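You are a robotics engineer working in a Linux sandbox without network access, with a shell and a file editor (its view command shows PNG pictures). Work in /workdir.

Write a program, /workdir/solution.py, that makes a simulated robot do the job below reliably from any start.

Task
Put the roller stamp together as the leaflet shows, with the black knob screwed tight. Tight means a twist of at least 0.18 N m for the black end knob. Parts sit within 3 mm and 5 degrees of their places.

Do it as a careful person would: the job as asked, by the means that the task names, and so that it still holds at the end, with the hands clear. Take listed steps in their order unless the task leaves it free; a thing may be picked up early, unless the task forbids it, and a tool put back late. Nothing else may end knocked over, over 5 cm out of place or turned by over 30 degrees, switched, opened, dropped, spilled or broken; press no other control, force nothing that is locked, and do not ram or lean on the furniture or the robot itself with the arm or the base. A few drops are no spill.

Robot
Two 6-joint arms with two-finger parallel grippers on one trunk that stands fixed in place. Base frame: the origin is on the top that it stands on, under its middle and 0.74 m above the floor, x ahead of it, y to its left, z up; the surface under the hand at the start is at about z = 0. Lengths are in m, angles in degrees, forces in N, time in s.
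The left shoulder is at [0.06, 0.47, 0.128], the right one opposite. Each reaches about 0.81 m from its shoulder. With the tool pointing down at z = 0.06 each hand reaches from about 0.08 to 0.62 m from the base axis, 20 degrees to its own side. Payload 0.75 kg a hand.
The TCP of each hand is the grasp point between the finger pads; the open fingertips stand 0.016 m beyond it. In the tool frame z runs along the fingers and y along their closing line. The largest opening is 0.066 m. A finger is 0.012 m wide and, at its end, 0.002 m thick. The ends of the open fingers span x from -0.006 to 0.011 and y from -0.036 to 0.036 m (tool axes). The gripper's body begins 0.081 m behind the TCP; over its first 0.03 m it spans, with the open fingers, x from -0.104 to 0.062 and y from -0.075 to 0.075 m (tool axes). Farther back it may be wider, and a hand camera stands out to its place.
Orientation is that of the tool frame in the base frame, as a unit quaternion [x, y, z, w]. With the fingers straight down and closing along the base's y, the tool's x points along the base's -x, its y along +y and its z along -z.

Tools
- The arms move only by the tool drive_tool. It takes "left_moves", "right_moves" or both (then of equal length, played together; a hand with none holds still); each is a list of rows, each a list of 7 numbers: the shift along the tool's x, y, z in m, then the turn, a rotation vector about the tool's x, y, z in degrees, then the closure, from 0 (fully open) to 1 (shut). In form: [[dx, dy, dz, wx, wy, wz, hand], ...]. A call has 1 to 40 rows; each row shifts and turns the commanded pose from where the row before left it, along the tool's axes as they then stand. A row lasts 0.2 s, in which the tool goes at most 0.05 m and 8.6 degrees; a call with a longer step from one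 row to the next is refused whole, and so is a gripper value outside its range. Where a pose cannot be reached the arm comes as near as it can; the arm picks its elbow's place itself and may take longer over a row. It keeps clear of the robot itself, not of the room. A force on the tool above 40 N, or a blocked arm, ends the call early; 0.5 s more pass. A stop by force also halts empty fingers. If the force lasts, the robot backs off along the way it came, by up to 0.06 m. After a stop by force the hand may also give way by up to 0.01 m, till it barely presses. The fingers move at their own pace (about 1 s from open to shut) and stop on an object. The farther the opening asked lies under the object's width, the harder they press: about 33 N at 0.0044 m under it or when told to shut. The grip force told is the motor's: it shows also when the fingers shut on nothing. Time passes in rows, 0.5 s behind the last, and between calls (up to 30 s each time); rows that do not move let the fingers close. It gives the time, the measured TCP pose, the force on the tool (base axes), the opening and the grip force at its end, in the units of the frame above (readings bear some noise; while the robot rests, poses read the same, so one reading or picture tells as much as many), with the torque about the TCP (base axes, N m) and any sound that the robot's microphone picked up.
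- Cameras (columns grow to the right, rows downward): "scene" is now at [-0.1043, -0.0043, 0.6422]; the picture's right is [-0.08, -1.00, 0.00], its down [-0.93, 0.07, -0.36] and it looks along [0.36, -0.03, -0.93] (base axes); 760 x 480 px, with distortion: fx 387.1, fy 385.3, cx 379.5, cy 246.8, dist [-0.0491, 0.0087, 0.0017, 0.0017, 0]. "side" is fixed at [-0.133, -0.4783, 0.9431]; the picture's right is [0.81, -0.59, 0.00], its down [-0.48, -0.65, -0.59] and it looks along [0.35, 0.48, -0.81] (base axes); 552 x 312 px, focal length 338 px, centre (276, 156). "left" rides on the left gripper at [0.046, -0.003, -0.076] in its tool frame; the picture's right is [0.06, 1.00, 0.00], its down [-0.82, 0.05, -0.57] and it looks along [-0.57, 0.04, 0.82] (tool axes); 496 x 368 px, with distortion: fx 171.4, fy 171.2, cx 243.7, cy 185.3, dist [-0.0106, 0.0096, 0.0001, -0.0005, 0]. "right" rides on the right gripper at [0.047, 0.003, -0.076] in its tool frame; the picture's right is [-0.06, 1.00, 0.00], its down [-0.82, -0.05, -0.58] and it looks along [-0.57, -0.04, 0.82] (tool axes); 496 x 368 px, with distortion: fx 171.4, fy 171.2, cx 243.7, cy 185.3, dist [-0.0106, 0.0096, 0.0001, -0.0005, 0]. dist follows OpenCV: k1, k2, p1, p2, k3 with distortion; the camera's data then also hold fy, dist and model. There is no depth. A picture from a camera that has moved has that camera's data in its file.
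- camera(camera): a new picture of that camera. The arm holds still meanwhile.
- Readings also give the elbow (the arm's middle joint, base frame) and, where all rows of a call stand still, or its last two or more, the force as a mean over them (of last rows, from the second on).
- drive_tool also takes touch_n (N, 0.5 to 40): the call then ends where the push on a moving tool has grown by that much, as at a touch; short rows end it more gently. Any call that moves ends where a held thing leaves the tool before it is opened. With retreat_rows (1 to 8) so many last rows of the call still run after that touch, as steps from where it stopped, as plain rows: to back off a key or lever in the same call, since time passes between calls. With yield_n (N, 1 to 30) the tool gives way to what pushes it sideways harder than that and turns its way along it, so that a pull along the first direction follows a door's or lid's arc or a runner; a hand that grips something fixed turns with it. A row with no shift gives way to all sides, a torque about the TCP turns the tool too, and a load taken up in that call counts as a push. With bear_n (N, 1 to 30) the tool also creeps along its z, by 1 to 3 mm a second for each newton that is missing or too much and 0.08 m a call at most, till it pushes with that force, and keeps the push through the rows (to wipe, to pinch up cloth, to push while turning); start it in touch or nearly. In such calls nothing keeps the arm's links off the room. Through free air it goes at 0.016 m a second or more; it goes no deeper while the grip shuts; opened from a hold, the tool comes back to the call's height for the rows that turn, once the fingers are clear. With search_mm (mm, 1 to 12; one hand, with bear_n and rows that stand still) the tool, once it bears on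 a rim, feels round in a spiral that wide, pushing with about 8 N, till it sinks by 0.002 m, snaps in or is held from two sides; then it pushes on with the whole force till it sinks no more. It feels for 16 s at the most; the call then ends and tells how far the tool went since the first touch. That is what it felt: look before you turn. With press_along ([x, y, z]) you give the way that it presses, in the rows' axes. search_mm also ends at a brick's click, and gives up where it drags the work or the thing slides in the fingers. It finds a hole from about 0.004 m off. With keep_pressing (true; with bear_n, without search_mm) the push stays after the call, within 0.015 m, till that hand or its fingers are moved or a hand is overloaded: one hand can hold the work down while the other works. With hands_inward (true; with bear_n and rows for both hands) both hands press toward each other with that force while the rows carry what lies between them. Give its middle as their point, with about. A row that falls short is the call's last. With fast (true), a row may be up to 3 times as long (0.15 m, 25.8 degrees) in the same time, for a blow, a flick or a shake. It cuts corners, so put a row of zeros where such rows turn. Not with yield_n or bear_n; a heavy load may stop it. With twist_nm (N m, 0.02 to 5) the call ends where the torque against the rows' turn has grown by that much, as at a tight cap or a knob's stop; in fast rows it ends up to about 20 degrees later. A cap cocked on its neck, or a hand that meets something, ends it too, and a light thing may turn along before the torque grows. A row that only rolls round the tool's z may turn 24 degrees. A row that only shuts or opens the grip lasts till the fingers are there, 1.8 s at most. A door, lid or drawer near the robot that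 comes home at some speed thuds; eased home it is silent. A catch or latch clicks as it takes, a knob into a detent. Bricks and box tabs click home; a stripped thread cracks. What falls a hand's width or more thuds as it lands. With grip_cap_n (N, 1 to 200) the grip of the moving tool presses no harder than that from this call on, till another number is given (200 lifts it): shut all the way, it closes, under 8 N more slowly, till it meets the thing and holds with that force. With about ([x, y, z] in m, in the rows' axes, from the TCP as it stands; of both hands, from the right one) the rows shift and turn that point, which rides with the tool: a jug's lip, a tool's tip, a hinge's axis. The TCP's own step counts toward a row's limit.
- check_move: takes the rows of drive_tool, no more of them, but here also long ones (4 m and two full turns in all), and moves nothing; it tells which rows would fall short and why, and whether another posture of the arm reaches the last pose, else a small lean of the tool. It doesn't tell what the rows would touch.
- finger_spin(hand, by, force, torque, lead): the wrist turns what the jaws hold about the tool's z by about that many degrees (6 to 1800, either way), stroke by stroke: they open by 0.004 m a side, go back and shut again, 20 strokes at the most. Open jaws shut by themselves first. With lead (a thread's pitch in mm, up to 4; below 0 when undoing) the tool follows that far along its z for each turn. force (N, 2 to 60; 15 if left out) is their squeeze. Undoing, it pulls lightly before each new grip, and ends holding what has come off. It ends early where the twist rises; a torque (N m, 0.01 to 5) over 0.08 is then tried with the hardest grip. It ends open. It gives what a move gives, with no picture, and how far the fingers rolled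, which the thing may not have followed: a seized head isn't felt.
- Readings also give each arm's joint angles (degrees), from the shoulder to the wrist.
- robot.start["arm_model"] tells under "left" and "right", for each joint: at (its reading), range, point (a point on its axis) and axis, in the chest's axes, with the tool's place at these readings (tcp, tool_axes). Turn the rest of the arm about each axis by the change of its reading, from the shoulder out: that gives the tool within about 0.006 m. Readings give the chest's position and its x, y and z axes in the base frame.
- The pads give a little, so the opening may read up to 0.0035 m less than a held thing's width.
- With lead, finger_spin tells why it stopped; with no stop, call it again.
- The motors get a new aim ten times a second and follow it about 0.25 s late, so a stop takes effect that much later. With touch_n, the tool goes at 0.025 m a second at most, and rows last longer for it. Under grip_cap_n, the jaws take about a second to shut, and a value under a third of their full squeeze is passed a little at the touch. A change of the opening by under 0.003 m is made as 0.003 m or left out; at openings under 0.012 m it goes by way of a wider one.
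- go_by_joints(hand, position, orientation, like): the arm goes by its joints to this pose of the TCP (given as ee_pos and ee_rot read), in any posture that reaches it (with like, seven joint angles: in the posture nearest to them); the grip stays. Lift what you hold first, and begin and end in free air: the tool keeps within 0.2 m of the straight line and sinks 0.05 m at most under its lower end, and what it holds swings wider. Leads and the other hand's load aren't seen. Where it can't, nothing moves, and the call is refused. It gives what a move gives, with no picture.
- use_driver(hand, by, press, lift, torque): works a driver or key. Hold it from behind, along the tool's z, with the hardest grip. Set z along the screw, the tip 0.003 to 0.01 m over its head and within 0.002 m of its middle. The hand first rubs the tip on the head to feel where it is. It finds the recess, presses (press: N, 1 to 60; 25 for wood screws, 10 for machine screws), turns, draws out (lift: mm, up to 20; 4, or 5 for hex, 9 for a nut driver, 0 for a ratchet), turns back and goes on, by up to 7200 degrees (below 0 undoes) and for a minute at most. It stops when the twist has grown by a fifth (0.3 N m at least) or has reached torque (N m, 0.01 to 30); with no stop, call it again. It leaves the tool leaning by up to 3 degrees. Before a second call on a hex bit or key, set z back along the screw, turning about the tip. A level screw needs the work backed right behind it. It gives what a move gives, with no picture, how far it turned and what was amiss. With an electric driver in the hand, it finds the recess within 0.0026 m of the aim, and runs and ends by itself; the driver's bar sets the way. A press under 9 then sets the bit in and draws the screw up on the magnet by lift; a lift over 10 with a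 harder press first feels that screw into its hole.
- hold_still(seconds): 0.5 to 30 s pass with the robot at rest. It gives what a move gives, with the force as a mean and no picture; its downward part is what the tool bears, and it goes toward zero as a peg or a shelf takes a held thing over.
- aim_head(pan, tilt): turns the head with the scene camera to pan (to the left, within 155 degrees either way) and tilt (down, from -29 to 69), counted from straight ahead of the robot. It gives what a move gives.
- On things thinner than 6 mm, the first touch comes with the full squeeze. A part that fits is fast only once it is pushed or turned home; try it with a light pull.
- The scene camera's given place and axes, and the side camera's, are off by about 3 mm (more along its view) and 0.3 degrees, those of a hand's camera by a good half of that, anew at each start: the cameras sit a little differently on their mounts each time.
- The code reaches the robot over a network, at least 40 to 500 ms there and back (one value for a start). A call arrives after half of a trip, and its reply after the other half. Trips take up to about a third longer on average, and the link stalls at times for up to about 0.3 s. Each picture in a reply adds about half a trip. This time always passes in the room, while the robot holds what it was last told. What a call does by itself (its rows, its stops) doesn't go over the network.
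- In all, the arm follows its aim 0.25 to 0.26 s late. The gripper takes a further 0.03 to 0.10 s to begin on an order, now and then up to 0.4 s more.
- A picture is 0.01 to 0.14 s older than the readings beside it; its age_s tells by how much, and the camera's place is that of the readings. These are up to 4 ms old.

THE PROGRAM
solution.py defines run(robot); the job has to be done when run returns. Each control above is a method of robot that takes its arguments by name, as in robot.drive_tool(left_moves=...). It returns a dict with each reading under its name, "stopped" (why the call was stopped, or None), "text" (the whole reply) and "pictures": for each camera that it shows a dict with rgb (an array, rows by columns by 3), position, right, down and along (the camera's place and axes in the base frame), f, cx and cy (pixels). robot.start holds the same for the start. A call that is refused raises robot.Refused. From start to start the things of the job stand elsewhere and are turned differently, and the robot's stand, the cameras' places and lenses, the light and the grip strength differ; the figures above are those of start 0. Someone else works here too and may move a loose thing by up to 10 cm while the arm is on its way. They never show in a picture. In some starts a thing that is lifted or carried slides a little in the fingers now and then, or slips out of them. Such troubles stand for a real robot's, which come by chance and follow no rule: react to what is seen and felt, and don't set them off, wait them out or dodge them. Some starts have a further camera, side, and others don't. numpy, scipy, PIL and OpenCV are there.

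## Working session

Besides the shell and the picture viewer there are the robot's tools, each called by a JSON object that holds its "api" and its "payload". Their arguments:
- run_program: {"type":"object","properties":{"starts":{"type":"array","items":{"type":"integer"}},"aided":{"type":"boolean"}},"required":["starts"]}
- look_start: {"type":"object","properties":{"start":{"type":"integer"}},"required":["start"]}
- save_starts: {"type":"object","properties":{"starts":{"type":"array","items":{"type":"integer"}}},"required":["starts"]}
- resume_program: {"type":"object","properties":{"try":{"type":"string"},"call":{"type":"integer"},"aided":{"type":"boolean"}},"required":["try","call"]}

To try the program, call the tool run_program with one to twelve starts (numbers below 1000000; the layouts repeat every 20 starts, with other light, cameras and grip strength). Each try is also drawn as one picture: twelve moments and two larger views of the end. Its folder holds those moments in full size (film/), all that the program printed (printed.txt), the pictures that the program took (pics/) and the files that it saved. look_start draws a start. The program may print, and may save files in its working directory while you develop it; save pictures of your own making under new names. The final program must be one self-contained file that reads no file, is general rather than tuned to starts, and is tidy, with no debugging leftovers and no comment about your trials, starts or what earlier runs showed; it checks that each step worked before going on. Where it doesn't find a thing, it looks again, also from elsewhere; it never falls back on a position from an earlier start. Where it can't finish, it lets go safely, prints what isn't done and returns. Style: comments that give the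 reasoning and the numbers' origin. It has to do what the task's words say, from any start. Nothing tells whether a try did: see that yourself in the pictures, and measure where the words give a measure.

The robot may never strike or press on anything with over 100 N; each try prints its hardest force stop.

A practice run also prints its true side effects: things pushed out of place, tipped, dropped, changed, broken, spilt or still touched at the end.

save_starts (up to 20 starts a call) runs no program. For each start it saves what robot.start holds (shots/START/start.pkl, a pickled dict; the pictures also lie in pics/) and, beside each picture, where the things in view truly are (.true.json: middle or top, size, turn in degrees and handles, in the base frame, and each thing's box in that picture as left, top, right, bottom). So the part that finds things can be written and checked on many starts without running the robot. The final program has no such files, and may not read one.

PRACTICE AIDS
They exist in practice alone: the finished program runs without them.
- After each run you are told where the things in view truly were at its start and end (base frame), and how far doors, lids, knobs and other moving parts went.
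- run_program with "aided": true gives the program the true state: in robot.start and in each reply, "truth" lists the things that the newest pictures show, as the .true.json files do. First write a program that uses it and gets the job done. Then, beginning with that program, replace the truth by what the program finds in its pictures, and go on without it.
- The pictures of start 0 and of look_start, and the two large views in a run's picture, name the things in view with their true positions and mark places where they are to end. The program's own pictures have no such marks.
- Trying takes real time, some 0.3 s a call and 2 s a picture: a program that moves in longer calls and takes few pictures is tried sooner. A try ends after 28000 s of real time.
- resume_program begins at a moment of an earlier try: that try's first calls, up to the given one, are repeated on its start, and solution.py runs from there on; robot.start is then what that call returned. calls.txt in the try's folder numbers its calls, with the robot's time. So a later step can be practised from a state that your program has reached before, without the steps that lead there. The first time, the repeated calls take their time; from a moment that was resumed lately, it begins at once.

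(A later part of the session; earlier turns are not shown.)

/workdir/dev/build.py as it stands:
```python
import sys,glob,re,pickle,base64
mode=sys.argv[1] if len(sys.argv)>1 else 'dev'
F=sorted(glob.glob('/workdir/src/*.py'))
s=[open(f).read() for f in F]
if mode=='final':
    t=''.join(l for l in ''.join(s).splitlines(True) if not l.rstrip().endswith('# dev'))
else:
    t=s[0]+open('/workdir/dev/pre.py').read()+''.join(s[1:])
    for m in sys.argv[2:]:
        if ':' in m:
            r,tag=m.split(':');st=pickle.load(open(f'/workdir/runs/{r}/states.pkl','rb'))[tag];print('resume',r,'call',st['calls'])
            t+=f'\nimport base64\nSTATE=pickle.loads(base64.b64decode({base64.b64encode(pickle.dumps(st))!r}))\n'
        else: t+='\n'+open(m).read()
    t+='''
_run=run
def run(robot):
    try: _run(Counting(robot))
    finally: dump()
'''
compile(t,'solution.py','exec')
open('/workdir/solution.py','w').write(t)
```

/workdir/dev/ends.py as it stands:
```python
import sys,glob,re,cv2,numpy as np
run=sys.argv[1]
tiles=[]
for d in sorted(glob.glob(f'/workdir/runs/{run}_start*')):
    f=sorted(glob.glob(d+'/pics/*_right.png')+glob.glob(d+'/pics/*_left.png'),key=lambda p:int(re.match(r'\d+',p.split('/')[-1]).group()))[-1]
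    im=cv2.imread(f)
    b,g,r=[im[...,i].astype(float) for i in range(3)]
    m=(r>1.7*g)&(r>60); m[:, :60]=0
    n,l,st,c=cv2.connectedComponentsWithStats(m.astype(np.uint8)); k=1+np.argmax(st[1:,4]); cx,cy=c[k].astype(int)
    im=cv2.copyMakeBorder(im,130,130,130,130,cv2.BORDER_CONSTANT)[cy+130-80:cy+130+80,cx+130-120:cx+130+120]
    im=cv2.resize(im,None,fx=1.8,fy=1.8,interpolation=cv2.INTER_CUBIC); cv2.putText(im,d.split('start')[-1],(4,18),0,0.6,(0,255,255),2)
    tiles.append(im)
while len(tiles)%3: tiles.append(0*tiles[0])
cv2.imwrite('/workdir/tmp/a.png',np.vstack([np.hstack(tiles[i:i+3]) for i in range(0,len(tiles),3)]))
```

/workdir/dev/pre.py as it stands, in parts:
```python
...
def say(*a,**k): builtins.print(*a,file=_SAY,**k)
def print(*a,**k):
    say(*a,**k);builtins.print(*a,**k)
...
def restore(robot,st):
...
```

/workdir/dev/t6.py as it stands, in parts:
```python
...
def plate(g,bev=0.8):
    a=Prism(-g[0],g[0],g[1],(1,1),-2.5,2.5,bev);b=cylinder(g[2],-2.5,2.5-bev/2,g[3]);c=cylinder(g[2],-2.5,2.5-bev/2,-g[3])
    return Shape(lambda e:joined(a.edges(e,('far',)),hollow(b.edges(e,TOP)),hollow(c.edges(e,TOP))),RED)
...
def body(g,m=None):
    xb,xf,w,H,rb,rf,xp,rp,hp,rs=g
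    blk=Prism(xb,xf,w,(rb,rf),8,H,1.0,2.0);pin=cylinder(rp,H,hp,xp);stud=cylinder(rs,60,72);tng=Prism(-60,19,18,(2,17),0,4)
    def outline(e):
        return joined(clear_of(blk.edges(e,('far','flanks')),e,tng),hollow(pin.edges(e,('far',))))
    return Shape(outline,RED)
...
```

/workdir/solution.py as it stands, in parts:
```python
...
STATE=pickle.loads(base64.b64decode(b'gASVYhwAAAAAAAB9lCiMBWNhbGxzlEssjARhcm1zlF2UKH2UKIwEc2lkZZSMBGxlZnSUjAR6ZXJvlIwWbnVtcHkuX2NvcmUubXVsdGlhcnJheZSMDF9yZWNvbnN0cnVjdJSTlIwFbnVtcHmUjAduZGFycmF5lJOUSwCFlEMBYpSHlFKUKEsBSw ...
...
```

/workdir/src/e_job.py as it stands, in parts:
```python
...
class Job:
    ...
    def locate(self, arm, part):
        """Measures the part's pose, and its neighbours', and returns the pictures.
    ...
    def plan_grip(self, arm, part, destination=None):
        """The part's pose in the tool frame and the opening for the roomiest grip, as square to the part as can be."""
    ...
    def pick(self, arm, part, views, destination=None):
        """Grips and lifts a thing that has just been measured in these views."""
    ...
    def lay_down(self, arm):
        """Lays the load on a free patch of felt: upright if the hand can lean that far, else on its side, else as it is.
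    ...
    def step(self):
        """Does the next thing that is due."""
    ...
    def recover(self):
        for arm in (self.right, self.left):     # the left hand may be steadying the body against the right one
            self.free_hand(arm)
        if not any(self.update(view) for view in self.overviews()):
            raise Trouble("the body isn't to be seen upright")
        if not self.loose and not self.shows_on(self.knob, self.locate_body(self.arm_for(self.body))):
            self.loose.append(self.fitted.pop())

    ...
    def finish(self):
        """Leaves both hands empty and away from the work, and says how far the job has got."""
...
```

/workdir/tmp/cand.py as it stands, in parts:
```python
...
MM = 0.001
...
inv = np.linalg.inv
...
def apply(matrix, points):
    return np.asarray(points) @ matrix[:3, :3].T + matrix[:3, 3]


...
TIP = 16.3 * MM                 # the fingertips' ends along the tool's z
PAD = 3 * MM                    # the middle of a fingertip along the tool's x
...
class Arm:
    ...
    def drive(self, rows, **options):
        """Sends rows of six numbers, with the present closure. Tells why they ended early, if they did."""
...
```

```bash
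cd /workdir && cat > dev/r14.py <<'EOF'
KEEP=True
def run(robot):
    job=restore(robot,STATE)
    for arm in job.arms:
        arm.drive([np.zeros(6)]*2);arm.command=arm.joints+arm.trail[:,0]
    job.fitted,job.loose=job.loose[:5],job.loose[5:]
    job.plate.was_held=True
    job.recover()
    job.workplace=job.body.pose
    allw=job.plate.waists
    job.plate.waists=allw[:1]
    for k in range(6):
        if k==2: job.plate.waists=allw
        try:
            job.step()
        except Trouble as t:
            print('Mishap',t);job.setbacks+=1;job.recover()
        if len(job.loose)<2: break
    job.finish()
EOF
python dev/build.py dev "060_start21315:calibrated" dev/r14.py
```

```text
resume 060_start21315 call 44
```

{"api": "resume_program", "payload": {"try": "058_start21315", "call": 366}}

```text
start 21315: the program ran to its end; ended at 575 s after 54 calls; force stops 0; side effects: none; picture: runs/062_start21315/film.png
truly, at the start (base frame, m): roller stamp body middle [0.236, 0.054, 0.036], turned 51.0 degrees; teal dot wheel middle [0.282, 0.215, 0.015], turned 77.0 degrees; white spacer middle [0.132, -0.156, 0.013], turned -121.0 degrees; yellow star wheel middle [0.183, 0.381, 0.015], turned -79.0 degrees; white spacer middle [0.195, -0.203, 0.013], turned -140.0 degrees; pink heart wheel middle [0.136, 0.284, 0.015], turned -21.0 degrees; side plate middle [0.313, -0.175, 0.016], turned -12.0 degrees; black end knob middle [0.203, -0.11, 0.017], turned 64.0 degrees; spacer board middle [0.231, -0.15, 0.009], turned -60.0 degrees; roller stamp leaflet middle [0.472, -0.087, 0.133], turned -90.0 degrees; wheel board middle [0.222, 0.308, 0.005], turned -96.0 degrees
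truly, at the end (base frame, m): roller stamp body middle [0.197, 0.035, 0.036], turned -98.0 degrees; teal dot wheel middle [0.19, -0.013, 0.01], turned 175.0 degrees; yellow star wheel middle [0.19, -0.012, 0.03], turned -103.0 degrees; pink heart wheel middle [0.191, -0.013, 0.05], turned -25.0 degrees; side plate middle [0.194, 0.016, 0.059], turned -98.0 degrees; black end knob middle [0.203, -0.112, 0.017], turned 64.0 degrees; wheel board middle [0.226, 0.308, 0.005], turned -95.0 degrees; spacer board middle [0.231, -0.152, 0.009], turned -61.0 degrees; roller stamp leaflet middle [0.472, -0.087, 0.133], turned -90.0 degrees
Not done: still to go on, in this order: knob.
```

```bash
cd /workdir && cut -c1-210 runs/062_start21315/say.txt | head -60
```

```text
   find body 1.17 (array([196.23, -21.17]), np.float64(-96.0))
   find side plate [(0.93, [297.0, -125.0])]
   find knob [(0.85, [209.0, -118.0])]
   find side plate [(0.97, [300.0, -128.0])]
  [0] first side plate score 0.65 n 138 at [ 300.84 -126.97    9.92] tilt 0.6
  [1] second side plate score 0.62 n 370 at [ 300.42 -127.23    9.79] tilt 0.9
   board kept 0.57 found 0.57 150 [-0.62  0.39 -0.4   0.06  0.3  -0.05]
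  [2] neighbour knob score 0.35 n 154 at [ 207.74 -118.54   17.9 ] tilt 1.2
   grip: cost 4.04 tilt 1 open 0.0388 in hand 0
   grip: cost 4.04 tilt 1 open 0.0388 in hand 0
  [3] approach side plate score 0.61 n 545 at [ 300.41 -127.28    9.6 ] tilt 0.7 | moved [-0.01 -0.04 -0.19  0.23 -0.1  -0.01]
  [4] approach side plate score 0.59 n 525 at [ 300.39 -127.38    9.99] tilt 0.5 | moved [-0.02 -0.1   0.38 -0.07 -0.31  0.02]
  [5] approach side plate score 0.51 n 525 at [ 300.56 -128.31    9.76] tilt 0.5 | moved [ 0.17 -0.93 -0.23 -0.01 -0.01  0.23]
   depth -2.3 [-0.46  0.6   0.1 ]
   closed: width 31.0 force 26.9
  [6] held  score 0.49 n 195 at [ 4.23 -0.06 14.46] tilt 178.6 | moved [ 1.23 -0.06 -1.54  1.43  0.05  0.62]
#### mark put side plate 0 call 73 time 544.3
  [7] held  score 0.58 n 175 at [ 4.16 -0.09 14.68] tilt 178.7 | moved [-0.07 -0.03  0.22 -0.21  0.23 -0.08]
  [8] body body score 0.51 n 47 at [193.86 -20.94  -0.02] tilt 0.0 | moved [-0.45 -0.75 -0.02  0.    0.   -0.57] | [0.7  0.3  0.96 0.2  0.2  0.44]
  [9] body body score 0.51 n 47 at [193.85 -20.94  -0.02] tilt 0.0 | moved [-0. -0.  0. -0.  0. -0.] | [0.68 0.29 0.95 0.2  0.2  0.42]
  [10] held  score 0.45 n 195 at [ 4.34 -0.1  14.4 ] tilt 179.3 | moved [ 0.18 -0.01 -0.28 -0.52 -0.24 -0.07]
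   peck 0 gate 72.0 aside [-0.  0.] from [ 0.3  0.2 74.7 -0.2  0.2] to [ 0.3  0.5 65.9 -0.2 -0.2] [1.3, 0.5, 2.8]
  [11] held  score 0.41 n 195 at [ 4.32 -0.03 14.41] tilt 178.7 | moved [-0.02  0.07  0.01  0.52 -0.37 -0.13]
   seen [ 0.3  0.2 65.7  0.1 -0.9] 65.59504558936146
  [12] held  score 0.48 n 175 at [ 4.31 -0.07 14.45] tilt 178.6 | moved [-0.01 -0.05  0.04  0.2   0.48  0.15]
   peck 0 gate 63.7 aside [-0.  0.] from [-0.1 -0.1 65.7 -0.   0. ] to [ 0.2 -0.1 57.5  0.1 -0.1] [-1.0, -1.1, 2.1]
  [13] held  score 0.29 n 175 at [ 3.59  0.18 14.76] tilt 178.5 | moved [-0.72  0.25  0.31 -0.02  0.4  -0.37]
   seen [-0.6 -0.3 57.2 -0.4 -0.2] 57.039965129643925
  [14] body body score 0.63 n 80 at [193.97 -21.26  -0.01] tilt 0.0 | moved [ 0.12 -0.32  0.    0.01 -0.    0.18] | [0.59 0.79 0.78 0.2  0.2  0.42]
  [15] seated side plate score 0.33 n 195 at [197.27   8.08  60.63] tilt 1.2 | moved [-0.58  1.02  1.13  1.14  0.02  1.03]
Not done: still to go on, in this order: knob.
```

```bash
cd /workdir && cat > dev/r14.py <<'EOF'
KEEP=True
def run(robot):
    job=restore(robot,STATE)
    for arm in job.arms:
        arm.drive([np.zeros(6)]*2);arm.command=arm.joints+arm.trail[:,0]
    job.fitted,job.loose=job.loose[:5],job.loose[5:]
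    job.plate.was_held=True
    job.recover()
    job.workplace=job.body.pose
    arm,part=job.right,job.plate
    views=job.locate(arm,part)
    grip,op=job.plan_grip(arm,part)
    good=apply(inv(grip),[PAD,0,TIP])[0]
    say('good x',good)
    allw,ribs=part.waists,job.ribs
    part.waists=[(X*(-8*MM if good>=0 else 8*MM),0.0)];job.ribs=(ribs[0],[])
    try:
        job.pick(arm,part,views);print('picked anyway')
        part.waists,job.ribs=allw,ribs
        job.lay_down(arm)
    except Trouble as t:
        print('Mishap',t);job.setbacks+=1
        part.waists,job.ribs=allw,ribs
        job.recover()
    for k in range(6):
        try:
            job.step()
        except Trouble as t:
            print('Mishap',t);job.setbacks+=1;job.recover()
        if len(job.loose)<2: break
    job.finish()
EOF
python dev/build.py dev "060_start21315:calibrated" dev/r14.py
```

```text
resume 060_start21315 call 44
```

{"api": "resume_program", "payload": {"try": "058_start21315", "call": 366}}

```text
start 21315: the program ran to its end; ended at 642 s after 106 calls; force stops 0; side effects: none; picture: runs/063_start21315/film.png
truly, at the start (base frame, m): roller stamp body middle [0.236, 0.054, 0.036], turned 51.0 degrees; teal dot wheel middle [0.282, 0.215, 0.015], turned 77.0 degrees; white spacer middle [0.132, -0.156, 0.013], turned -121.0 degrees; yellow star wheel middle [0.183, 0.381, 0.015], turned -79.0 degrees; white spacer middle [0.195, -0.203, 0.013], turned -140.0 degrees; pink heart wheel middle [0.136, 0.284, 0.015], turned -21.0 degrees; side plate middle [0.313, -0.175, 0.016], turned -12.0 degrees; black end knob middle [0.203, -0.11, 0.017], turned 64.0 degrees; spacer board middle [0.231, -0.15, 0.009], turned -60.0 degrees; roller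 stamp leaflet middle [0.472, -0.087, 0.133], turned -90.0 degrees; wheel board middle [0.222, 0.308, 0.005], turned -96.0 degrees
truly, at the end (base frame, m): roller stamp body middle [0.196, 0.036, 0.036], turned -98.0 degrees; teal dot wheel middle [0.189, -0.012, 0.01], turned 174.0 degrees; yellow star wheel middle [0.189, -0.012, 0.03], turned -103.0 degrees; pink heart wheel middle [0.19, -0.012, 0.05], turned -26.0 degrees; side plate middle [0.194, 0.016, 0.059], turned 82.0 degrees; black end knob middle [0.205, -0.106, 0.017], turned 65.0 degrees; wheel board middle [0.226, 0.308, 0.005], turned -95.0 degrees; spacer board middle [0.233, -0.146, 0.009], turned -60.0 degrees; roller stamp leaflet middle [0.472, -0.087, 0.133], turned -90.0 degrees
Mishap the fingers don't get down beside the side plate
Not done: still to go on, in this order: knob.
```

```bash
cd /workdir && cut -c1-210 runs/063_start21315/say.txt | head -80
```

```text
   find body 1.17 (array([196.23, -21.17]), np.float64(-96.0))
   find side plate [(0.93, [297.0, -125.0])]
   find knob [(0.85, [209.0, -118.0])]
   find side plate [(0.97, [300.0, -128.0])]
  [0] first side plate score 0.67 n 138 at [ 300.99 -126.98   10.15] tilt 1.0
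  [1] second side plate score 0.61 n 313 at [ 300.89 -127.18   10.26] tilt 1.3
   board kept 0.57 found 0.57 151 [-0.68  0.37 -0.32  0.07  0.29 -0.03]
  [2] neighbour knob score 0.28 n 152 at [ 207.31 -118.77   22.17] tilt 167.4
   grip: cost 3.38 tilt 1 open 0.0388 in hand 0
   grip: cost 3.38 tilt 1 open 0.0388 in hand 0
good x -0.014000000000000002
   grip: cost 1.87 tilt 1 open 0.044800000000000006 in hand 0
  [3] approach side plate score 0.62 n 545 at [ 300.57 -127.27    9.74] tilt 0.5 | moved [-0.32 -0.09 -0.51  0.28 -0.66 -0.05]
  [4] approach side plate score 0.60 n 525 at [ 300.55 -127.39   10.08] tilt 0.2 | moved [-0.02 -0.12  0.34  0.26 -0.31  0.02]
  [5] approach side plate score 0.58 n 525 at [ 300.72 -127.3    10.32] tilt 0.1 | moved [ 0.16  0.09  0.24 -0.06 -0.04 -0.05]
   depth 3.2 [0.34 0.25 6.05]
Mishap the fingers don't get down beside the side plate
   find body 1.17 (array([196.23, -21.17]), np.float64(-96.0))
   find side plate [(0.92, [297.0, -125.0])]
   find knob [(0.87, [209.0, -118.0])]
   find side plate [(0.97, [300.0, -128.0])]
  [6] first side plate score 0.66 n 138 at [ 301.3  -126.81   10.08] tilt 0.8
  [7] second side plate score 0.63 n 313 at [ 300.77 -127.05    9.82] tilt 0.8
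   board kept 0.57 found 0.57 136 [-0.36  0.49 -0.49  0.01  0.29  0.04]
  [8] neighbour knob score 0.30 n 150 at [ 206.01 -118.86   19.92] tilt 163.3
   grip: cost 3.63 tilt 1 open 0.0388 in hand 0
   grip: cost 3.63 tilt 1 open 0.0388 in hand 0
  [9] approach side plate score 0.60 n 565 at [ 300.82 -127.16    9.72] tilt 0.5 | moved [ 0.05 -0.12 -0.1  -0.12 -0.24 -0.01]
  [10] approach side plate score 0.57 n 565 at [ 300.75 -127.12   10.3 ] tilt 0.2 | moved [-0.07  0.04  0.58  0.07 -0.33  0.  ]
  [11] approach side plate score 0.52 n 580 at [ 300.71 -127.16   10.64] tilt 0.5 | moved [-0.04 -0.04  0.34 -0.24 -0.48 -0.07]
   depth -2.5 [0.62 0.38 0.29]
   closed: width 31.0 force 27.0
  [12] held  score 0.45 n 195 at [16.05 -0.06 16.8 ] tilt 179.7 | moved [-0.95 -0.06  0.8   0.19 -0.17 -0.09]
#### mark put side plate 0 call 91 time 573.3
  [13] held  score 0.40 n 195 at [16.16 -0.07 16.33] tilt 179.6 | moved [ 0.11 -0.02 -0.47 -0.03  0.57 -0.17]
   find side plate [(0.96, [227.0, -194.0])]
  [14] first side plate score 0.62 n 195 at [ 225.91 -193.86   12.22] tilt 1.3
  [15] second side plate score 0.59 n 370 at [ 226.16 -193.68   11.99] tilt 1.0
   board kept 0.58 found 0.59 126 [-0.01  1.34  0.49 -0.03  0.01  0.01]
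  [16] neighbour knob score 0.49 n 61 at [ 206.42 -117.88   17.8 ] tilt 2.1
   grip: cost 1.31 tilt 1 open 0.044800000000000006 in hand 0
   grip: cost 1.31 tilt 1 open 0.044800000000000006 in hand 0
  [17] approach side plate score 0.59 n 545 at [ 226.35 -193.92   11.51] tilt 0.2 | moved [ 0.2  -0.24 -0.47  0.25  0.72  0.15]
  [18] approach side plate score 0.61 n 525 at [ 226.66 -193.93   11.3 ] tilt 0.4 | moved [ 0.31 -0.01 -0.22  0.32  0.51  0.1 ]
  [19] approach side plate score 0.60 n 525 at [ 226.73 -193.75   11.25] tilt 0.2 | moved [ 0.07  0.18 -0.05 -0.08 -0.18  0.08]
   depth -2.2 [-0.08  0.21  0.2 ]
   closed: width 31.0 force 26.2
  [20] held  score 0.56 n 175 at [ 3.1  -0.01 14.02] tilt 179.6 | moved [ 0.1  -0.01 -0.28 -0.44 -0.   -0.01]
#### mark put side plate 1 call 113 time 601.6
  [21] held  score 0.61 n 175 at [ 2.67 -0.09 14.33] tilt 179.7 | moved [-0.43 -0.08  0.3   0.29  0.3   0.15]
  [22] body body score 0.51 n 48 at [193.71 -21.14  -0.12] tilt 0.0 | moved [-0.71 -0.94 -0.12  0.01  0.   -0.63] | [0.71 0.31 0.96 0.2  0.2  0.44]
  [23] body body score 0.51 n 48 at [193.7  -21.14  -0.12] tilt 0.0 | moved [-0.01 -0.    0.   -0.    0.   -0.01] | [0.68 0.3  0.95 0.2  0.2  0.42]
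  [24] held  score 0.48 n 175 at [ 2.82 -0.1  14.28] tilt 179.8 | moved [ 0.15 -0.01 -0.04 -0.01 -0.41 -0.04]
   peck 0 gate 72.0 aside [-0.  0.] from [-0.2 -0.2 74.5 -0.2  0. ] to [ 0.5  1.5 65.4 -0.2  0. ] [-0.8, -0.3, 1.9]
  [25] held  score 0.39 n 175 at [ 2.91 -0.07 14.09] tilt 179.6 | moved [ 0.09  0.04 -0.19  0.38  0.42  0.04]
   seen [ 0.5  1.3 65.6 -0.6 -0.5] 65.90501790567524
  [26] held  score 0.40 n 175 at [ 3.22  0.   13.94] tilt 179.4 | moved [ 0.32  0.07 -0.15  0.28 -0.69 -0.17]
   peck 0 gate 63.7 aside [-0.  0.] from [-0.3  0.2 66.8 -0.1  0.2] to [ 0.5 -0.1 57.2 -0.  -0.3] [0.8, 1.7, 4.0]
  [27] held  score 0.32 n 195 at [ 2.75  0.07 12.4 ] tilt 172.6 | moved [-0.47  0.06 -1.55  0.93 -6.84 -0.34]
   seen [ 0.1 -0.5 59.1  6.8 -1.3] 62.44455490905237
  [28] held  score 0.43 n 195 at [ 2.88  0.03 14.07] tilt 178.3 | moved [ 0.13 -0.04  1.67  0.16  6.57  0.47]
   peck 1 gate 63.7 aside [-0.01 -0.45] from [ 0.1 -0.6 67.7 -0.1 -0.2] to [-0.3  0.1 57.7 -0.   0.2] [-1.0, -0.9, 2.3]
  [29] held  score 0.34 n 175 at [ 1.81 -0.19 15.08] tilt 178.0 | moved [-1.07 -0.22  1.01  0.22  1.31  0.7 ]
   seen [-1.3 -0.  56.6 -1.4 -0.2] 55.90024744191676
  [30] body body score 0.60 n 78 at [193.77 -21.22   0.12] tilt 0.0 | moved [ 0.07 -0.08  0.25  0.01 -0.   -0.08] | [0.63 0.77 0.78 0.2  0.2  0.41]
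  [31] seated side plate score 0.35 n 175 at [198.32   8.46  58.95] tilt 0.4 | moved [ 0.55  1.37 -0.68 -0.34 -0.2  -0.69]
Not done: still to go on, in this order: knob.
```

```bash
cd /workdir && python dev/build.py final && cp solution.py tmp/final_064.py && python tmp/unused.py; awk 'length>125' solution.py; grep -n "dev\b\|say(\|show(\|mark(" solution.py; diff tmp/final_057.py solution.py
```

```text
unused def run
undefined []
674a675
>     A thing is round unless it has asides: other places along its x where it can be had, each with a cost.
677c678
<     def __init__(self, name, outline, material, solids, width, reaches, waist=(0, 0, 0), is_round=True):
---
>     def __init__(self, name, outline, material, solids, width, reaches, waist=(0, 0, 0), asides=()):
679c680
<         self.name, self.solids, self.is_round = name, solids, is_round
---
>         self.name, self.solids, self.is_round = name, solids, not asides
683a685
>         self.waists = [(self.waist, 0.0)] + [(self.waist + X * x * MM, price) for x, price in asides]
700c702,703
<     return Thing("body", outline, RED, [BLOCK, TONGUE, AXLE, STUD], 36.4, (10, 7, 4), (-62, 0, 44), is_round=False)
---
>     # Where the robot's post stands right beside it, only the block's rear end can be had.
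>     return Thing("body", outline, RED, [BLOCK, TONGUE, AXLE, STUD], 36.4, (10, 7, 4), (-62, 0, 44), [(-35, 2.0)])
722c725,726
<     return Thing("side plate", outline, RED, [slab], 31.8, (5, 3.5, 2, 1, 0.3), is_round=False)
---
>     # If it has fallen between the ribs, they may be in the way at its middle.
>     return Thing("side plate", outline, RED, [slab], 31.8, (5, 3.5, 2, 1, 0.3), asides=[(-14, 0.7), (14, 0.7)])
1236a1241,1249
>     def measure_board(self, arm, views):
>         """Moves the arm's own board to where these pictures clearly show it. A grip close to its ribs can nudge it."""
>         index = self.arms.index(arm)
>         kept = Fit(views, BOARD_SHAPE, arm.boards[index], [MM] * 3 + [0.3 * DEG] * 3, (2, 1.5))
>         found = Fit(views, BOARD_SHAPE, arm.boards[index], [8 * MM, 8 * MM, MM, 0.3 * DEG, 0.3 * DEG, 2 * DEG],
>                     (16, 12, 8, 5, 3, 2, 1.5))
>         if found.score > max(SURE, kept.score + 0.1):
>             arm.boards[index] = upright(found.pose[:3, 3] * [1, 1, 0], heading(found.pose[:3, 0]))
> 
1255a1269
>             self.measure_board(arm, views)
1274,1275d1287
<         # Where the robot's post stands right beside the body, only the block's rear end can be had.
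<         waists = [(part.waist, 0.0)] + [(part.waist - X * 35 * MM, 2.0)] * (part is self.body)
1281c1293
<                 for (rank, reach), (waist, price) in itertools.product(enumerate(part.reaches), waists):
---
>                 for (rank, reach), (waist, price) in itertools.product(enumerate(part.reaches), part.waists):
1340a1353,1356
>         # If a fingertip has landed on something, closing would only drag that along.
>         between = apply(inv(part.pose) @ arm.pose, np.linspace([PAD, 0, 0], [PAD, 0, TIP], 17))
>         if all(solid.distance(between).min() > 0 for solid in part.solids):
>             raise Trouble(f"the fingers don't get down beside the {part.name}")
1823,1824c1839,1840
<             # What could only be had aslant is laid flat, to be picked up afresh.
<             if slant_of(arm.grip) > 17 * DEG:
---
>             # What could only be had aslant or off its middle is laid flat, to be picked up afresh.
>             if slant_of(arm.grip) > 17 * DEG or abs(apply(arm.grip, part.waist)[0] - PAD) > 8 * MM:
```

{"api": "run_program", "payload": {"starts": [30000,30101,30202,30303,30404,30505,30606,30707,30808,30909]}}

```text
start 30000: the program ran to its end; ended at 901 s after 664 calls; force stops 0; side effects: none; picture: runs/064_start30000/film.png
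truly, at the start (base frame, m): roller stamp body middle [0.267, 0.052, 0.036], turned -32.0 degrees; teal dot wheel middle [0.351, 0.267, 0.015], turned -30.0 degrees; white spacer middle [0.171, -0.209, 0.013], turned -77.0 degrees; yellow star wheel middle [0.267, 0.265, 0.015], turned 95.0 degrees; white spacer middle [0.185, -0.273, 0.013], turned -63.0 degrees; pink heart wheel middle [0.177, 0.303, 0.014], turned -147.0 degrees; side plate middle [0.297, -0.158, 0.019], turned 108.0 degrees; black end knob middle [0.294, -0.268, 0.017], turned -13.0 degrees; wheel board middle [0.268, 0.234, 0.005], turned -94.0 degrees; spacer board middle [0.242, -0.193, 0.009], turned -82.0 degrees
truly, at the end (base frame, m): roller stamp body middle [0.214, 0.031, 0.036], turned -101.0 degrees; teal dot wheel middle [0.205, -0.017, 0.01], turned -31.0 degrees; white spacer middle [0.205, -0.017, 0.02], turned -87.0 degrees; yellow star wheel middle [0.205, -0.017, 0.03], turned -137.0 degrees; white spacer middle [0.205, -0.017, 0.04], turned 7.0 degrees; pink heart wheel middle [0.205, -0.016, 0.05], turned 150.0 degrees; side plate middle [0.211, 0.012, 0.059], turned 79.0 degrees; black end knob middle [0.205, -0.016, 0.07], turned 19.0 degrees; wheel board middle [0.268, 0.234, 0.005], turned -94.0 degrees; spacer board middle [0.246, -0.188, 0.009], turned -83.0 degrees
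Mishap: the right hand was stopped: stopped in row 15 (right hand): the held thing left the tool; the commanded pose is now the measured one.
Done: the stamp is together, and the knob took 0.29 N m.

start 30101: the program ran to its end; ended at 945 s after 619 calls; force stops 0; side effects: none; picture: runs/064_start30101/film.png
truly, at the start (base frame, m): roller stamp body middle [0.187, 0.054, 0.036], turned -142.0 degrees; teal dot wheel middle [0.203, 0.326, 0.014], turned -66.0 degrees; white spacer middle [0.274, -0.16, 0.01], turned 66.0 degrees; yellow star wheel middle [0.337, 0.296, 0.015], turned 105.0 degrees; white spacer middle [0.297, -0.254, 0.013], turned -113.0 degrees; pink heart wheel middle [0.217, 0.189, 0.015], turned -140.0 degrees; side plate middle [0.201, -0.217, 0.012], turned 59.0 degrees; black end knob middle [0.181, -0.332, 0.017], turned -66.0 degrees; spacer board middle [0.254, -0.256, 0.009], turned -94.0 degrees; roller stamp leaflet middle [0.519, -0.103, 0.133], turned -90.0 degrees; wheel board middle [0.262, 0.225, 0.005], turned -95.0 degrees
truly, at the end (base frame, m): roller stamp body middle [0.216, 0.014, 0.036], turned -99.0 degrees; teal dot wheel middle [0.209, -0.033, 0.01], turned -101.0 degrees; white spacer middle [0.209, -0.033, 0.04], turned -114.0 degrees; yellow star wheel middle [0.209, -0.033, 0.03], turned 178.0 degrees; white spacer middle [0.209, -0.033, 0.02], turned -88.0 degrees; pink heart wheel middle [0.209, -0.034, 0.05], turned -10.0 degrees; side plate middle [0.214, -0.005, 0.059], turned -98.0 degrees; black end knob middle [0.209, -0.033, 0.07], turned 165.0 degrees; spacer board middle [0.254, -0.256, 0.009], turned -94.0 degrees; wheel board middle [0.262, 0.225, 0.005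], turned -95.0 degrees; roller stamp leaflet middle [0.519, -0.103, 0.133], turned -90.0 degrees
Done: the stamp is together, and the knob took 0.29 N m.

start 30202: the program ran to its end; ended at 1014 s after 697 calls; force stops 0; side effects: none; picture: runs/064_start30202/film.png
truly, at the start (base frame, m): roller stamp body middle [0.186, 0.035, 0.036], turned 102.0 degrees; teal dot wheel middle [0.219, 0.206, 0.014], turned 115.0 degrees; white spacer middle [0.242, -0.281, 0.013], turned 21.0 degrees; yellow star wheel middle [0.293, 0.232, 0.015], turned -171.0 degrees; white spacer middle [0.118, -0.271, 0.013], turned 134.0 degrees; pink heart wheel middle [0.185, 0.336, 0.015], turned -17.0 degrees; side plate middle [0.193, -0.141, 0.012], turned -144.0 degrees; black end knob middle [0.154, -0.226, 0.017], turned 83.0 degrees; spacer board middle [0.205, -0.193, 0.009], turned -97.0 degrees; wheel board middle [0.216, 0.302, 0.005], turned -78.0 degrees
truly, at the end (base frame, m): roller stamp body middle [0.224, 0.026, 0.036], turned -94.0 degrees; teal dot wheel middle [0.221, -0.022, 0.01], turned 97.0 degrees; white spacer middle [0.22, -0.022, 0.02], turned 82.0 degrees; yellow star wheel middle [0.22, -0.023, 0.03], turned -120.0 degrees; white spacer middle [0.221, -0.022, 0.04], turned -17.0 degrees; pink heart wheel middle [0.221, -0.022, 0.05], turned -62.0 degrees; side plate middle [0.223, 0.006, 0.059], turned -93.0 degrees; black end knob middle [0.221, -0.022, 0.07], turned -104.0 degrees; wheel board middle [0.216, 0.302, 0.005], turned -78.0 degrees; spacer board middle [0.206, -0.193, 0.009], turned -97.0 degrees
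Done: the stamp is together, and the knob took 0.30 N m.

start 30303: the program ran to its end; ended at 966 s after 680 calls; force stops 0; side effects: none; picture: runs/064_start30303/film.png
truly, at the start (base frame, m): roller stamp body middle [0.163, -0.046, 0.036], turned -125.0 degrees; teal dot wheel middle [0.24, 0.143, 0.015], turned -173.0 degrees; white spacer middle [0.21, -0.21, 0.013], turned -147.0 degrees; yellow star wheel middle [0.165, 0.263, 0.015], turned 140.0 degrees; white spacer middle [0.268, -0.371, 0.013], turned -12.0 degrees; pink heart wheel middle [0.139, 0.178, 0.015], turned 113.0 degrees; side plate middle [0.116, -0.27, 0.01], turned -51.0 degrees; black end knob middle [0.214, -0.309, 0.017], turned 75.0 degrees; spacer board middle [0.214, -0.286, 0.009], turned -86.0 degrees; wheel board middle [0.224, 0.194, 0.005], turned -88.0 degrees
truly, at the end (base frame, m): roller stamp body middle [0.223, 0.009, 0.036], turned -100.0 degrees; teal dot wheel middle [0.215, -0.038, 0.01], turned 46.0 degrees; white spacer middle [0.215, -0.038, 0.02], turned -132.0 degrees; yellow star wheel middle [0.215, -0.038, 0.03], turned -112.0 degrees; white spacer middle [0.215, -0.038, 0.04], turned 69.0 degrees; pink heart wheel middle [0.216, -0.038, 0.05], turned -132.0 degrees; side plate middle [0.22, -0.009, 0.059], turned -100.0 degrees; black end knob middle [0.215, -0.038, 0.07], turned -61.0 degrees; spacer board middle [0.214, -0.286, 0.009], turned -86.0 degrees; wheel board middle [0.224, 0.194, 0.005], turned -88.0 degrees
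Done: the stamp is together, and the knob took 0.27 N m.

start 30404: the program ran to its end; ended at 931 s after 660 calls; force stops 0; side effects: none; picture: runs/064_start30404/film.png
truly, at the start (base frame, m): roller stamp body middle [0.246, -0.053, 0.036], turned -19.0 degrees; teal dot wheel middle [0.208, 0.317, 0.015], turned 73.0 degrees; white spacer middle [0.34, -0.178, 0.013], turned 150.0 degrees; yellow star wheel middle [0.362, 0.213, 0.012], turned 166.0 degrees; white spacer middle [0.343, -0.23, 0.013], turned -175.0 degrees; pink heart wheel middle [0.209, 0.135, 0.012], turned 27.0 degrees; side plate middle [0.199, -0.191, 0.012], turned 108.0 degrees; black end knob middle [0.355, -0.301, 0.012], turned 71.0 degrees; roller stamp leaflet middle [0.498, -0.044, 0.133], turned -90.0 degrees; spacer board middle [0.268, -0.22, 0.009], turned -107.0 degrees; wheel board middle [0.263, 0.231, 0.005], turned -95.0 degrees
truly, at the end (base frame, m): roller stamp body middle [0.217, 0.018, 0.036], turned -98.0 degrees; teal dot wheel middle [0.21, -0.03, 0.01], turned 117.0 degrees; white spacer middle [0.21, -0.03, 0.02], turned 166.0 degrees; yellow star wheel middle [0.21, -0.03, 0.03], turned -108.0 degrees; white spacer middle [0.21, -0.03, 0.04], turned -165.0 degrees; pink heart wheel middle [0.21, -0.03, 0.05], turned -155.0 degrees; side plate middle [0.215, -0.002, 0.059], turned 82.0 degrees; black end knob middle [0.21, -0.029, 0.07], turned -178.0 degrees; wheel board middle [0.263, 0.231, 0.005], turned -95.0 degrees; spacer board middle [0.269, -0.22, 0.009], turned -107.0 degrees
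Done: the stamp is together, and the knob took 0.27 N m.

start 30505: the program ran to its end; ended at 1157 s after 674 calls; force stops 0; side effects: none; picture: runs/064_start30505/film.png
truly, at the start (base frame, m): roller stamp body middle [0.163, 0.024, 0.036], turned 29.0 degrees; teal dot wheel middle [0.253, 0.254, 0.013], turned 26.0 degrees; white spacer middle [0.169, -0.327, 0.013], turned 85.0 degrees; yellow star wheel middle [0.181, 0.174, 0.013], turned -174.0 degrees; white spacer middle [0.08, -0.299, 0.011], turned -168.0 degrees; pink heart wheel middle [0.228, 0.321, 0.015], turned 170.0 degrees; side plate middle [0.164, -0.152, 0.012], turned 94.0 degrees; black end knob middle [0.248, -0.169, 0.012], turned -71.0 degrees; spacer board middle [0.16, -0.241, 0.009], turned -71.0 degrees; roller stamp leaflet middle [0.41, -0.072, 0.133], turned -88.0 degrees; wheel board middle [0.154, 0.266, 0.005], turned -82.0 degrees
truly, at the end (base frame, m): roller stamp body middle [0.221, 0.027, 0.036], turned -97.0 degrees; teal dot wheel middle [0.214, -0.021, 0.01], turned 84.0 degrees; white spacer middle [0.214, -0.021, 0.04], turned -22.0 degrees; yellow star wheel middle [0.214, -0.021, 0.03], turned -10.0 degrees; white spacer middle [0.214, -0.021, 0.02], turned 176.0 degrees; pink heart wheel middle [0.215, -0.021, 0.05], turned -21.0 degrees; side plate middle [0.218, 0.008, 0.059], turned -97.0 degrees; black end knob middle [0.214, -0.021, 0.07], turned -176.0 degrees; wheel board middle [0.154, 0.267, 0.005], turned -82.0 degrees; spacer board middle [0.16, -0.241, 0.009], turned -71.0 degrees; roller stamp leaflet middle [0.41, -0.072, 0.133], turned -88.0 degrees
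Done: the stamp is together, and the knob took 0.29 N m.

start 30606: the program ran to its end; ended at 951 s after 704 calls; force stops 0; side effects: none; picture: runs/064_start30606/film.png
truly, at the start (base frame, m): roller stamp body middle [0.281, -0.018, 0.036], turned -40.0 degrees; teal dot wheel middle [0.184, 0.145, 0.014], turned -7.0 degrees; white spacer middle [0.324, -0.322, 0.009], turned -117.0 degrees; yellow star wheel middle [0.193, 0.305, 0.015], turned 109.0 degrees; white spacer middle [0.26, -0.264, 0.013], turned 85.0 degrees; pink heart wheel middle [0.323, 0.246, 0.015], turned -10.0 degrees; side plate middle [0.338, -0.171, 0.008], turned -83.0 degrees; black end knob middle [0.196, -0.363, 0.008], turned -140.0 degrees; spacer board middle [0.243, -0.231, 0.009], turned -83.0 degrees; wheel board middle [0.241, 0.234, 0.005], turned -96.0 degrees
truly, at the end (base frame, m): roller stamp body middle [0.217, 0.018, 0.036], turned -100.0 degrees; teal dot wheel middle [0.208, -0.028, 0.01], turned 170.0 degrees; white spacer middle [0.208, -0.029, 0.04], turned 19.0 degrees; yellow star wheel middle [0.208, -0.029, 0.03], turned -136.0 degrees; white spacer middle [0.208, -0.029, 0.02], turned 124.0 degrees; pink heart wheel middle [0.208, -0.029, 0.05], turned 24.0 degrees; side plate middle [0.214, -0.001, 0.059], turned -100.0 degrees; black end knob middle [0.208, -0.029, 0.07], turned 131.0 degrees; wheel board middle [0.244, 0.231, 0.005], turned -97.0 degrees; spacer board middle [0.243, -0.231, 0.009], turned -83.0 degrees
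Mishap: the right hand was stopped: stopped in row 4 (right hand): the held thing left the tool; the commanded pose is now the measured one.
Done: the stamp is together, and the knob took 0.27 N m.

start 30707: the program ran to its end; ended at 857 s after 669 calls; force stops 0; side effects: none; picture: runs/064_start30707/film.png
truly, at the start (base frame, m): roller stamp body middle [0.215, 0.048, 0.036], turned -26.0 degrees; teal dot wheel middle [0.335, 0.2, 0.015], turned -87.0 degrees; white spacer middle [0.219, -0.334, 0.013], turned 38.0 degrees; yellow star wheel middle [0.189, 0.164, 0.015], turned 87.0 degrees; white spacer middle [0.281, -0.194, 0.013], turned 136.0 degrees; pink heart wheel middle [0.167, 0.316, 0.015], turned -176.0 degrees; side plate middle [0.341, -0.246, 0.019], turned -92.0 degrees; black end knob middle [0.269, -0.29, 0.017], turned 158.0 degrees; wheel board middle [0.257, 0.256, 0.005], turned -82.0 degrees; spacer board middle [0.274, -0.262, 0.009], turned -98.0 degrees
truly, at the end (base frame, m): roller stamp body middle [0.221, 0.017, 0.036], turned -97.0 degrees; teal dot wheel middle [0.215, -0.031, 0.01], turned -122.0 degrees; white spacer middle [0.216, -0.03, 0.04], turned 118.0 degrees; yellow star wheel middle [0.216, -0.03, 0.03], turned 112.0 degrees; white spacer middle [0.216, -0.03, 0.02], turned -37.0 degrees; pink heart wheel middle [0.215, -0.03, 0.05], turned 113.0 degrees; side plate middle [0.22, -0.001, 0.059], turned -97.0 degrees; black end knob middle [0.215, -0.03, 0.07], turned -111.0 degrees; spacer board middle [0.276, -0.262, 0.009], turned -98.0 degrees; wheel board middle [0.258, 0.257, 0.005], turned -81.0 degrees
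Done: the stamp is together, and the knob took 0.28 N m.

start 30808: the program ran to its end; ended at 1141 s after 779 calls; force stops 0; side effects: none; picture: runs/064_start30808/film.png
truly, at the start (base frame, m): roller stamp body middle [0.227, -0.037, 0.036], turned 105.0 degrees; teal dot wheel middle [0.193, 0.314, 0.015], turned -74.0 degrees; white spacer middle [0.258, -0.302, 0.013], turned 147.0 degrees; yellow star wheel middle [0.337, 0.161, 0.015], turned -100.0 degrees; white spacer middle [0.168, -0.298, 0.01], turned 165.0 degrees; pink heart wheel middle [0.258, 0.17, 0.015], turned 171.0 degrees; side plate middle [0.249, -0.237, 0.012], turned -165.0 degrees; black end knob middle [0.302, -0.154, 0.017], turned -49.0 degrees; spacer board middle [0.266, -0.235, 0.009], turned -91.0 degrees; wheel board middle [0.264, 0.228, 0.005], turned -94.0 degrees
truly, at the end (base frame, m): roller stamp body middle [0.212, 0.015, 0.036], turned -101.0 degrees; teal dot wheel middle [0.202, -0.033, 0.01], turned -128.0 degrees; white spacer middle [0.203, -0.032, 0.02], turned -139.0 degrees; yellow star wheel middle [0.202, -0.032, 0.03], turned -17.0 degrees; white spacer middle [0.202, -0.032, 0.04], turned 51.0 degrees; pink heart wheel middle [0.202, -0.032, 0.05], turned -82.0 degrees; side plate middle [0.208, -0.004, 0.059], turned 79.0 degrees; black end knob middle [0.202, -0.032, 0.07], turned -112.0 degrees; wheel board middle [0.274, 0.227, 0.005], turned -95.0 degrees; spacer board middle [0.266, -0.231, 0.009], turned -91.0 degrees
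Mishap: the right hand was stopped: stopped in row 23 (right hand): the held thing left the tool; the commanded pose is now the measured one.
Looking for something in the way: the side plate can't be got at.
Done: the stamp is together, and the knob took 0.28 N m.

start 30909: the program ran to its end; ended at 968 s after 617 calls; force stops 0; side effects: none; picture: runs/064_start30909/film.png
truly, at the start (base frame, m): roller stamp body middle [0.211, -0.006, 0.036], turned 4.0 degrees; teal dot wheel middle [0.2, 0.205, 0.015], turned -15.0 degrees; white spacer middle [0.306, -0.282, 0.013], turned -45.0 degrees; yellow star wheel middle [0.152, 0.315, 0.015], turned 168.0 degrees; white spacer middle [0.304, -0.123, 0.013], turned -138.0 degrees; pink heart wheel middle [0.127, 0.213, 0.015], turned -170.0 degrees; side plate middle [0.237, -0.106, 0.01], turned -89.0 degrees; black end knob middle [0.211, -0.222, 0.017], turned -117.0 degrees; wheel board middle [0.207, 0.262, 0.005], turned -87.0 degrees; spacer board middle [0.241, -0.206, 0.009], turned -88.0 degrees; roller stamp leaflet middle [0.467, 0.125, 0.133], turned -92.0 degrees
truly, at the end (base frame, m): roller stamp body middle [0.215, 0.038, 0.036], turned -97.0 degrees; teal dot wheel middle [0.209, -0.01, 0.01], turned 118.0 degrees; white spacer middle [0.209, -0.01, 0.04], turned 21.0 degrees; yellow star wheel middle [0.209, -0.01, 0.03], turned 111.0 degrees; white spacer middle [0.209, -0.009, 0.02], turned -155.0 degrees; pink heart wheel middle [0.209, -0.01, 0.05], turned -32.0 degrees; side plate middle [0.212, 0.019, 0.059], turned -96.0 degrees; black end knob middle [0.209, -0.01, 0.07], turned 42.0 degrees; wheel board middle [0.21, 0.267, 0.005], turned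 -86.0 degrees; spacer board middle [0.241, -0.207, 0.009], turned -88.0 degrees; roller stamp leaflet middle [0.467, 0.125, 0.133], turned -92.0 degrees
Done: the stamp is together, and the knob took 0.28 N m.
```

```bash
cd /workdir && python dev/ends.py 064
```

```text
(no output)
```

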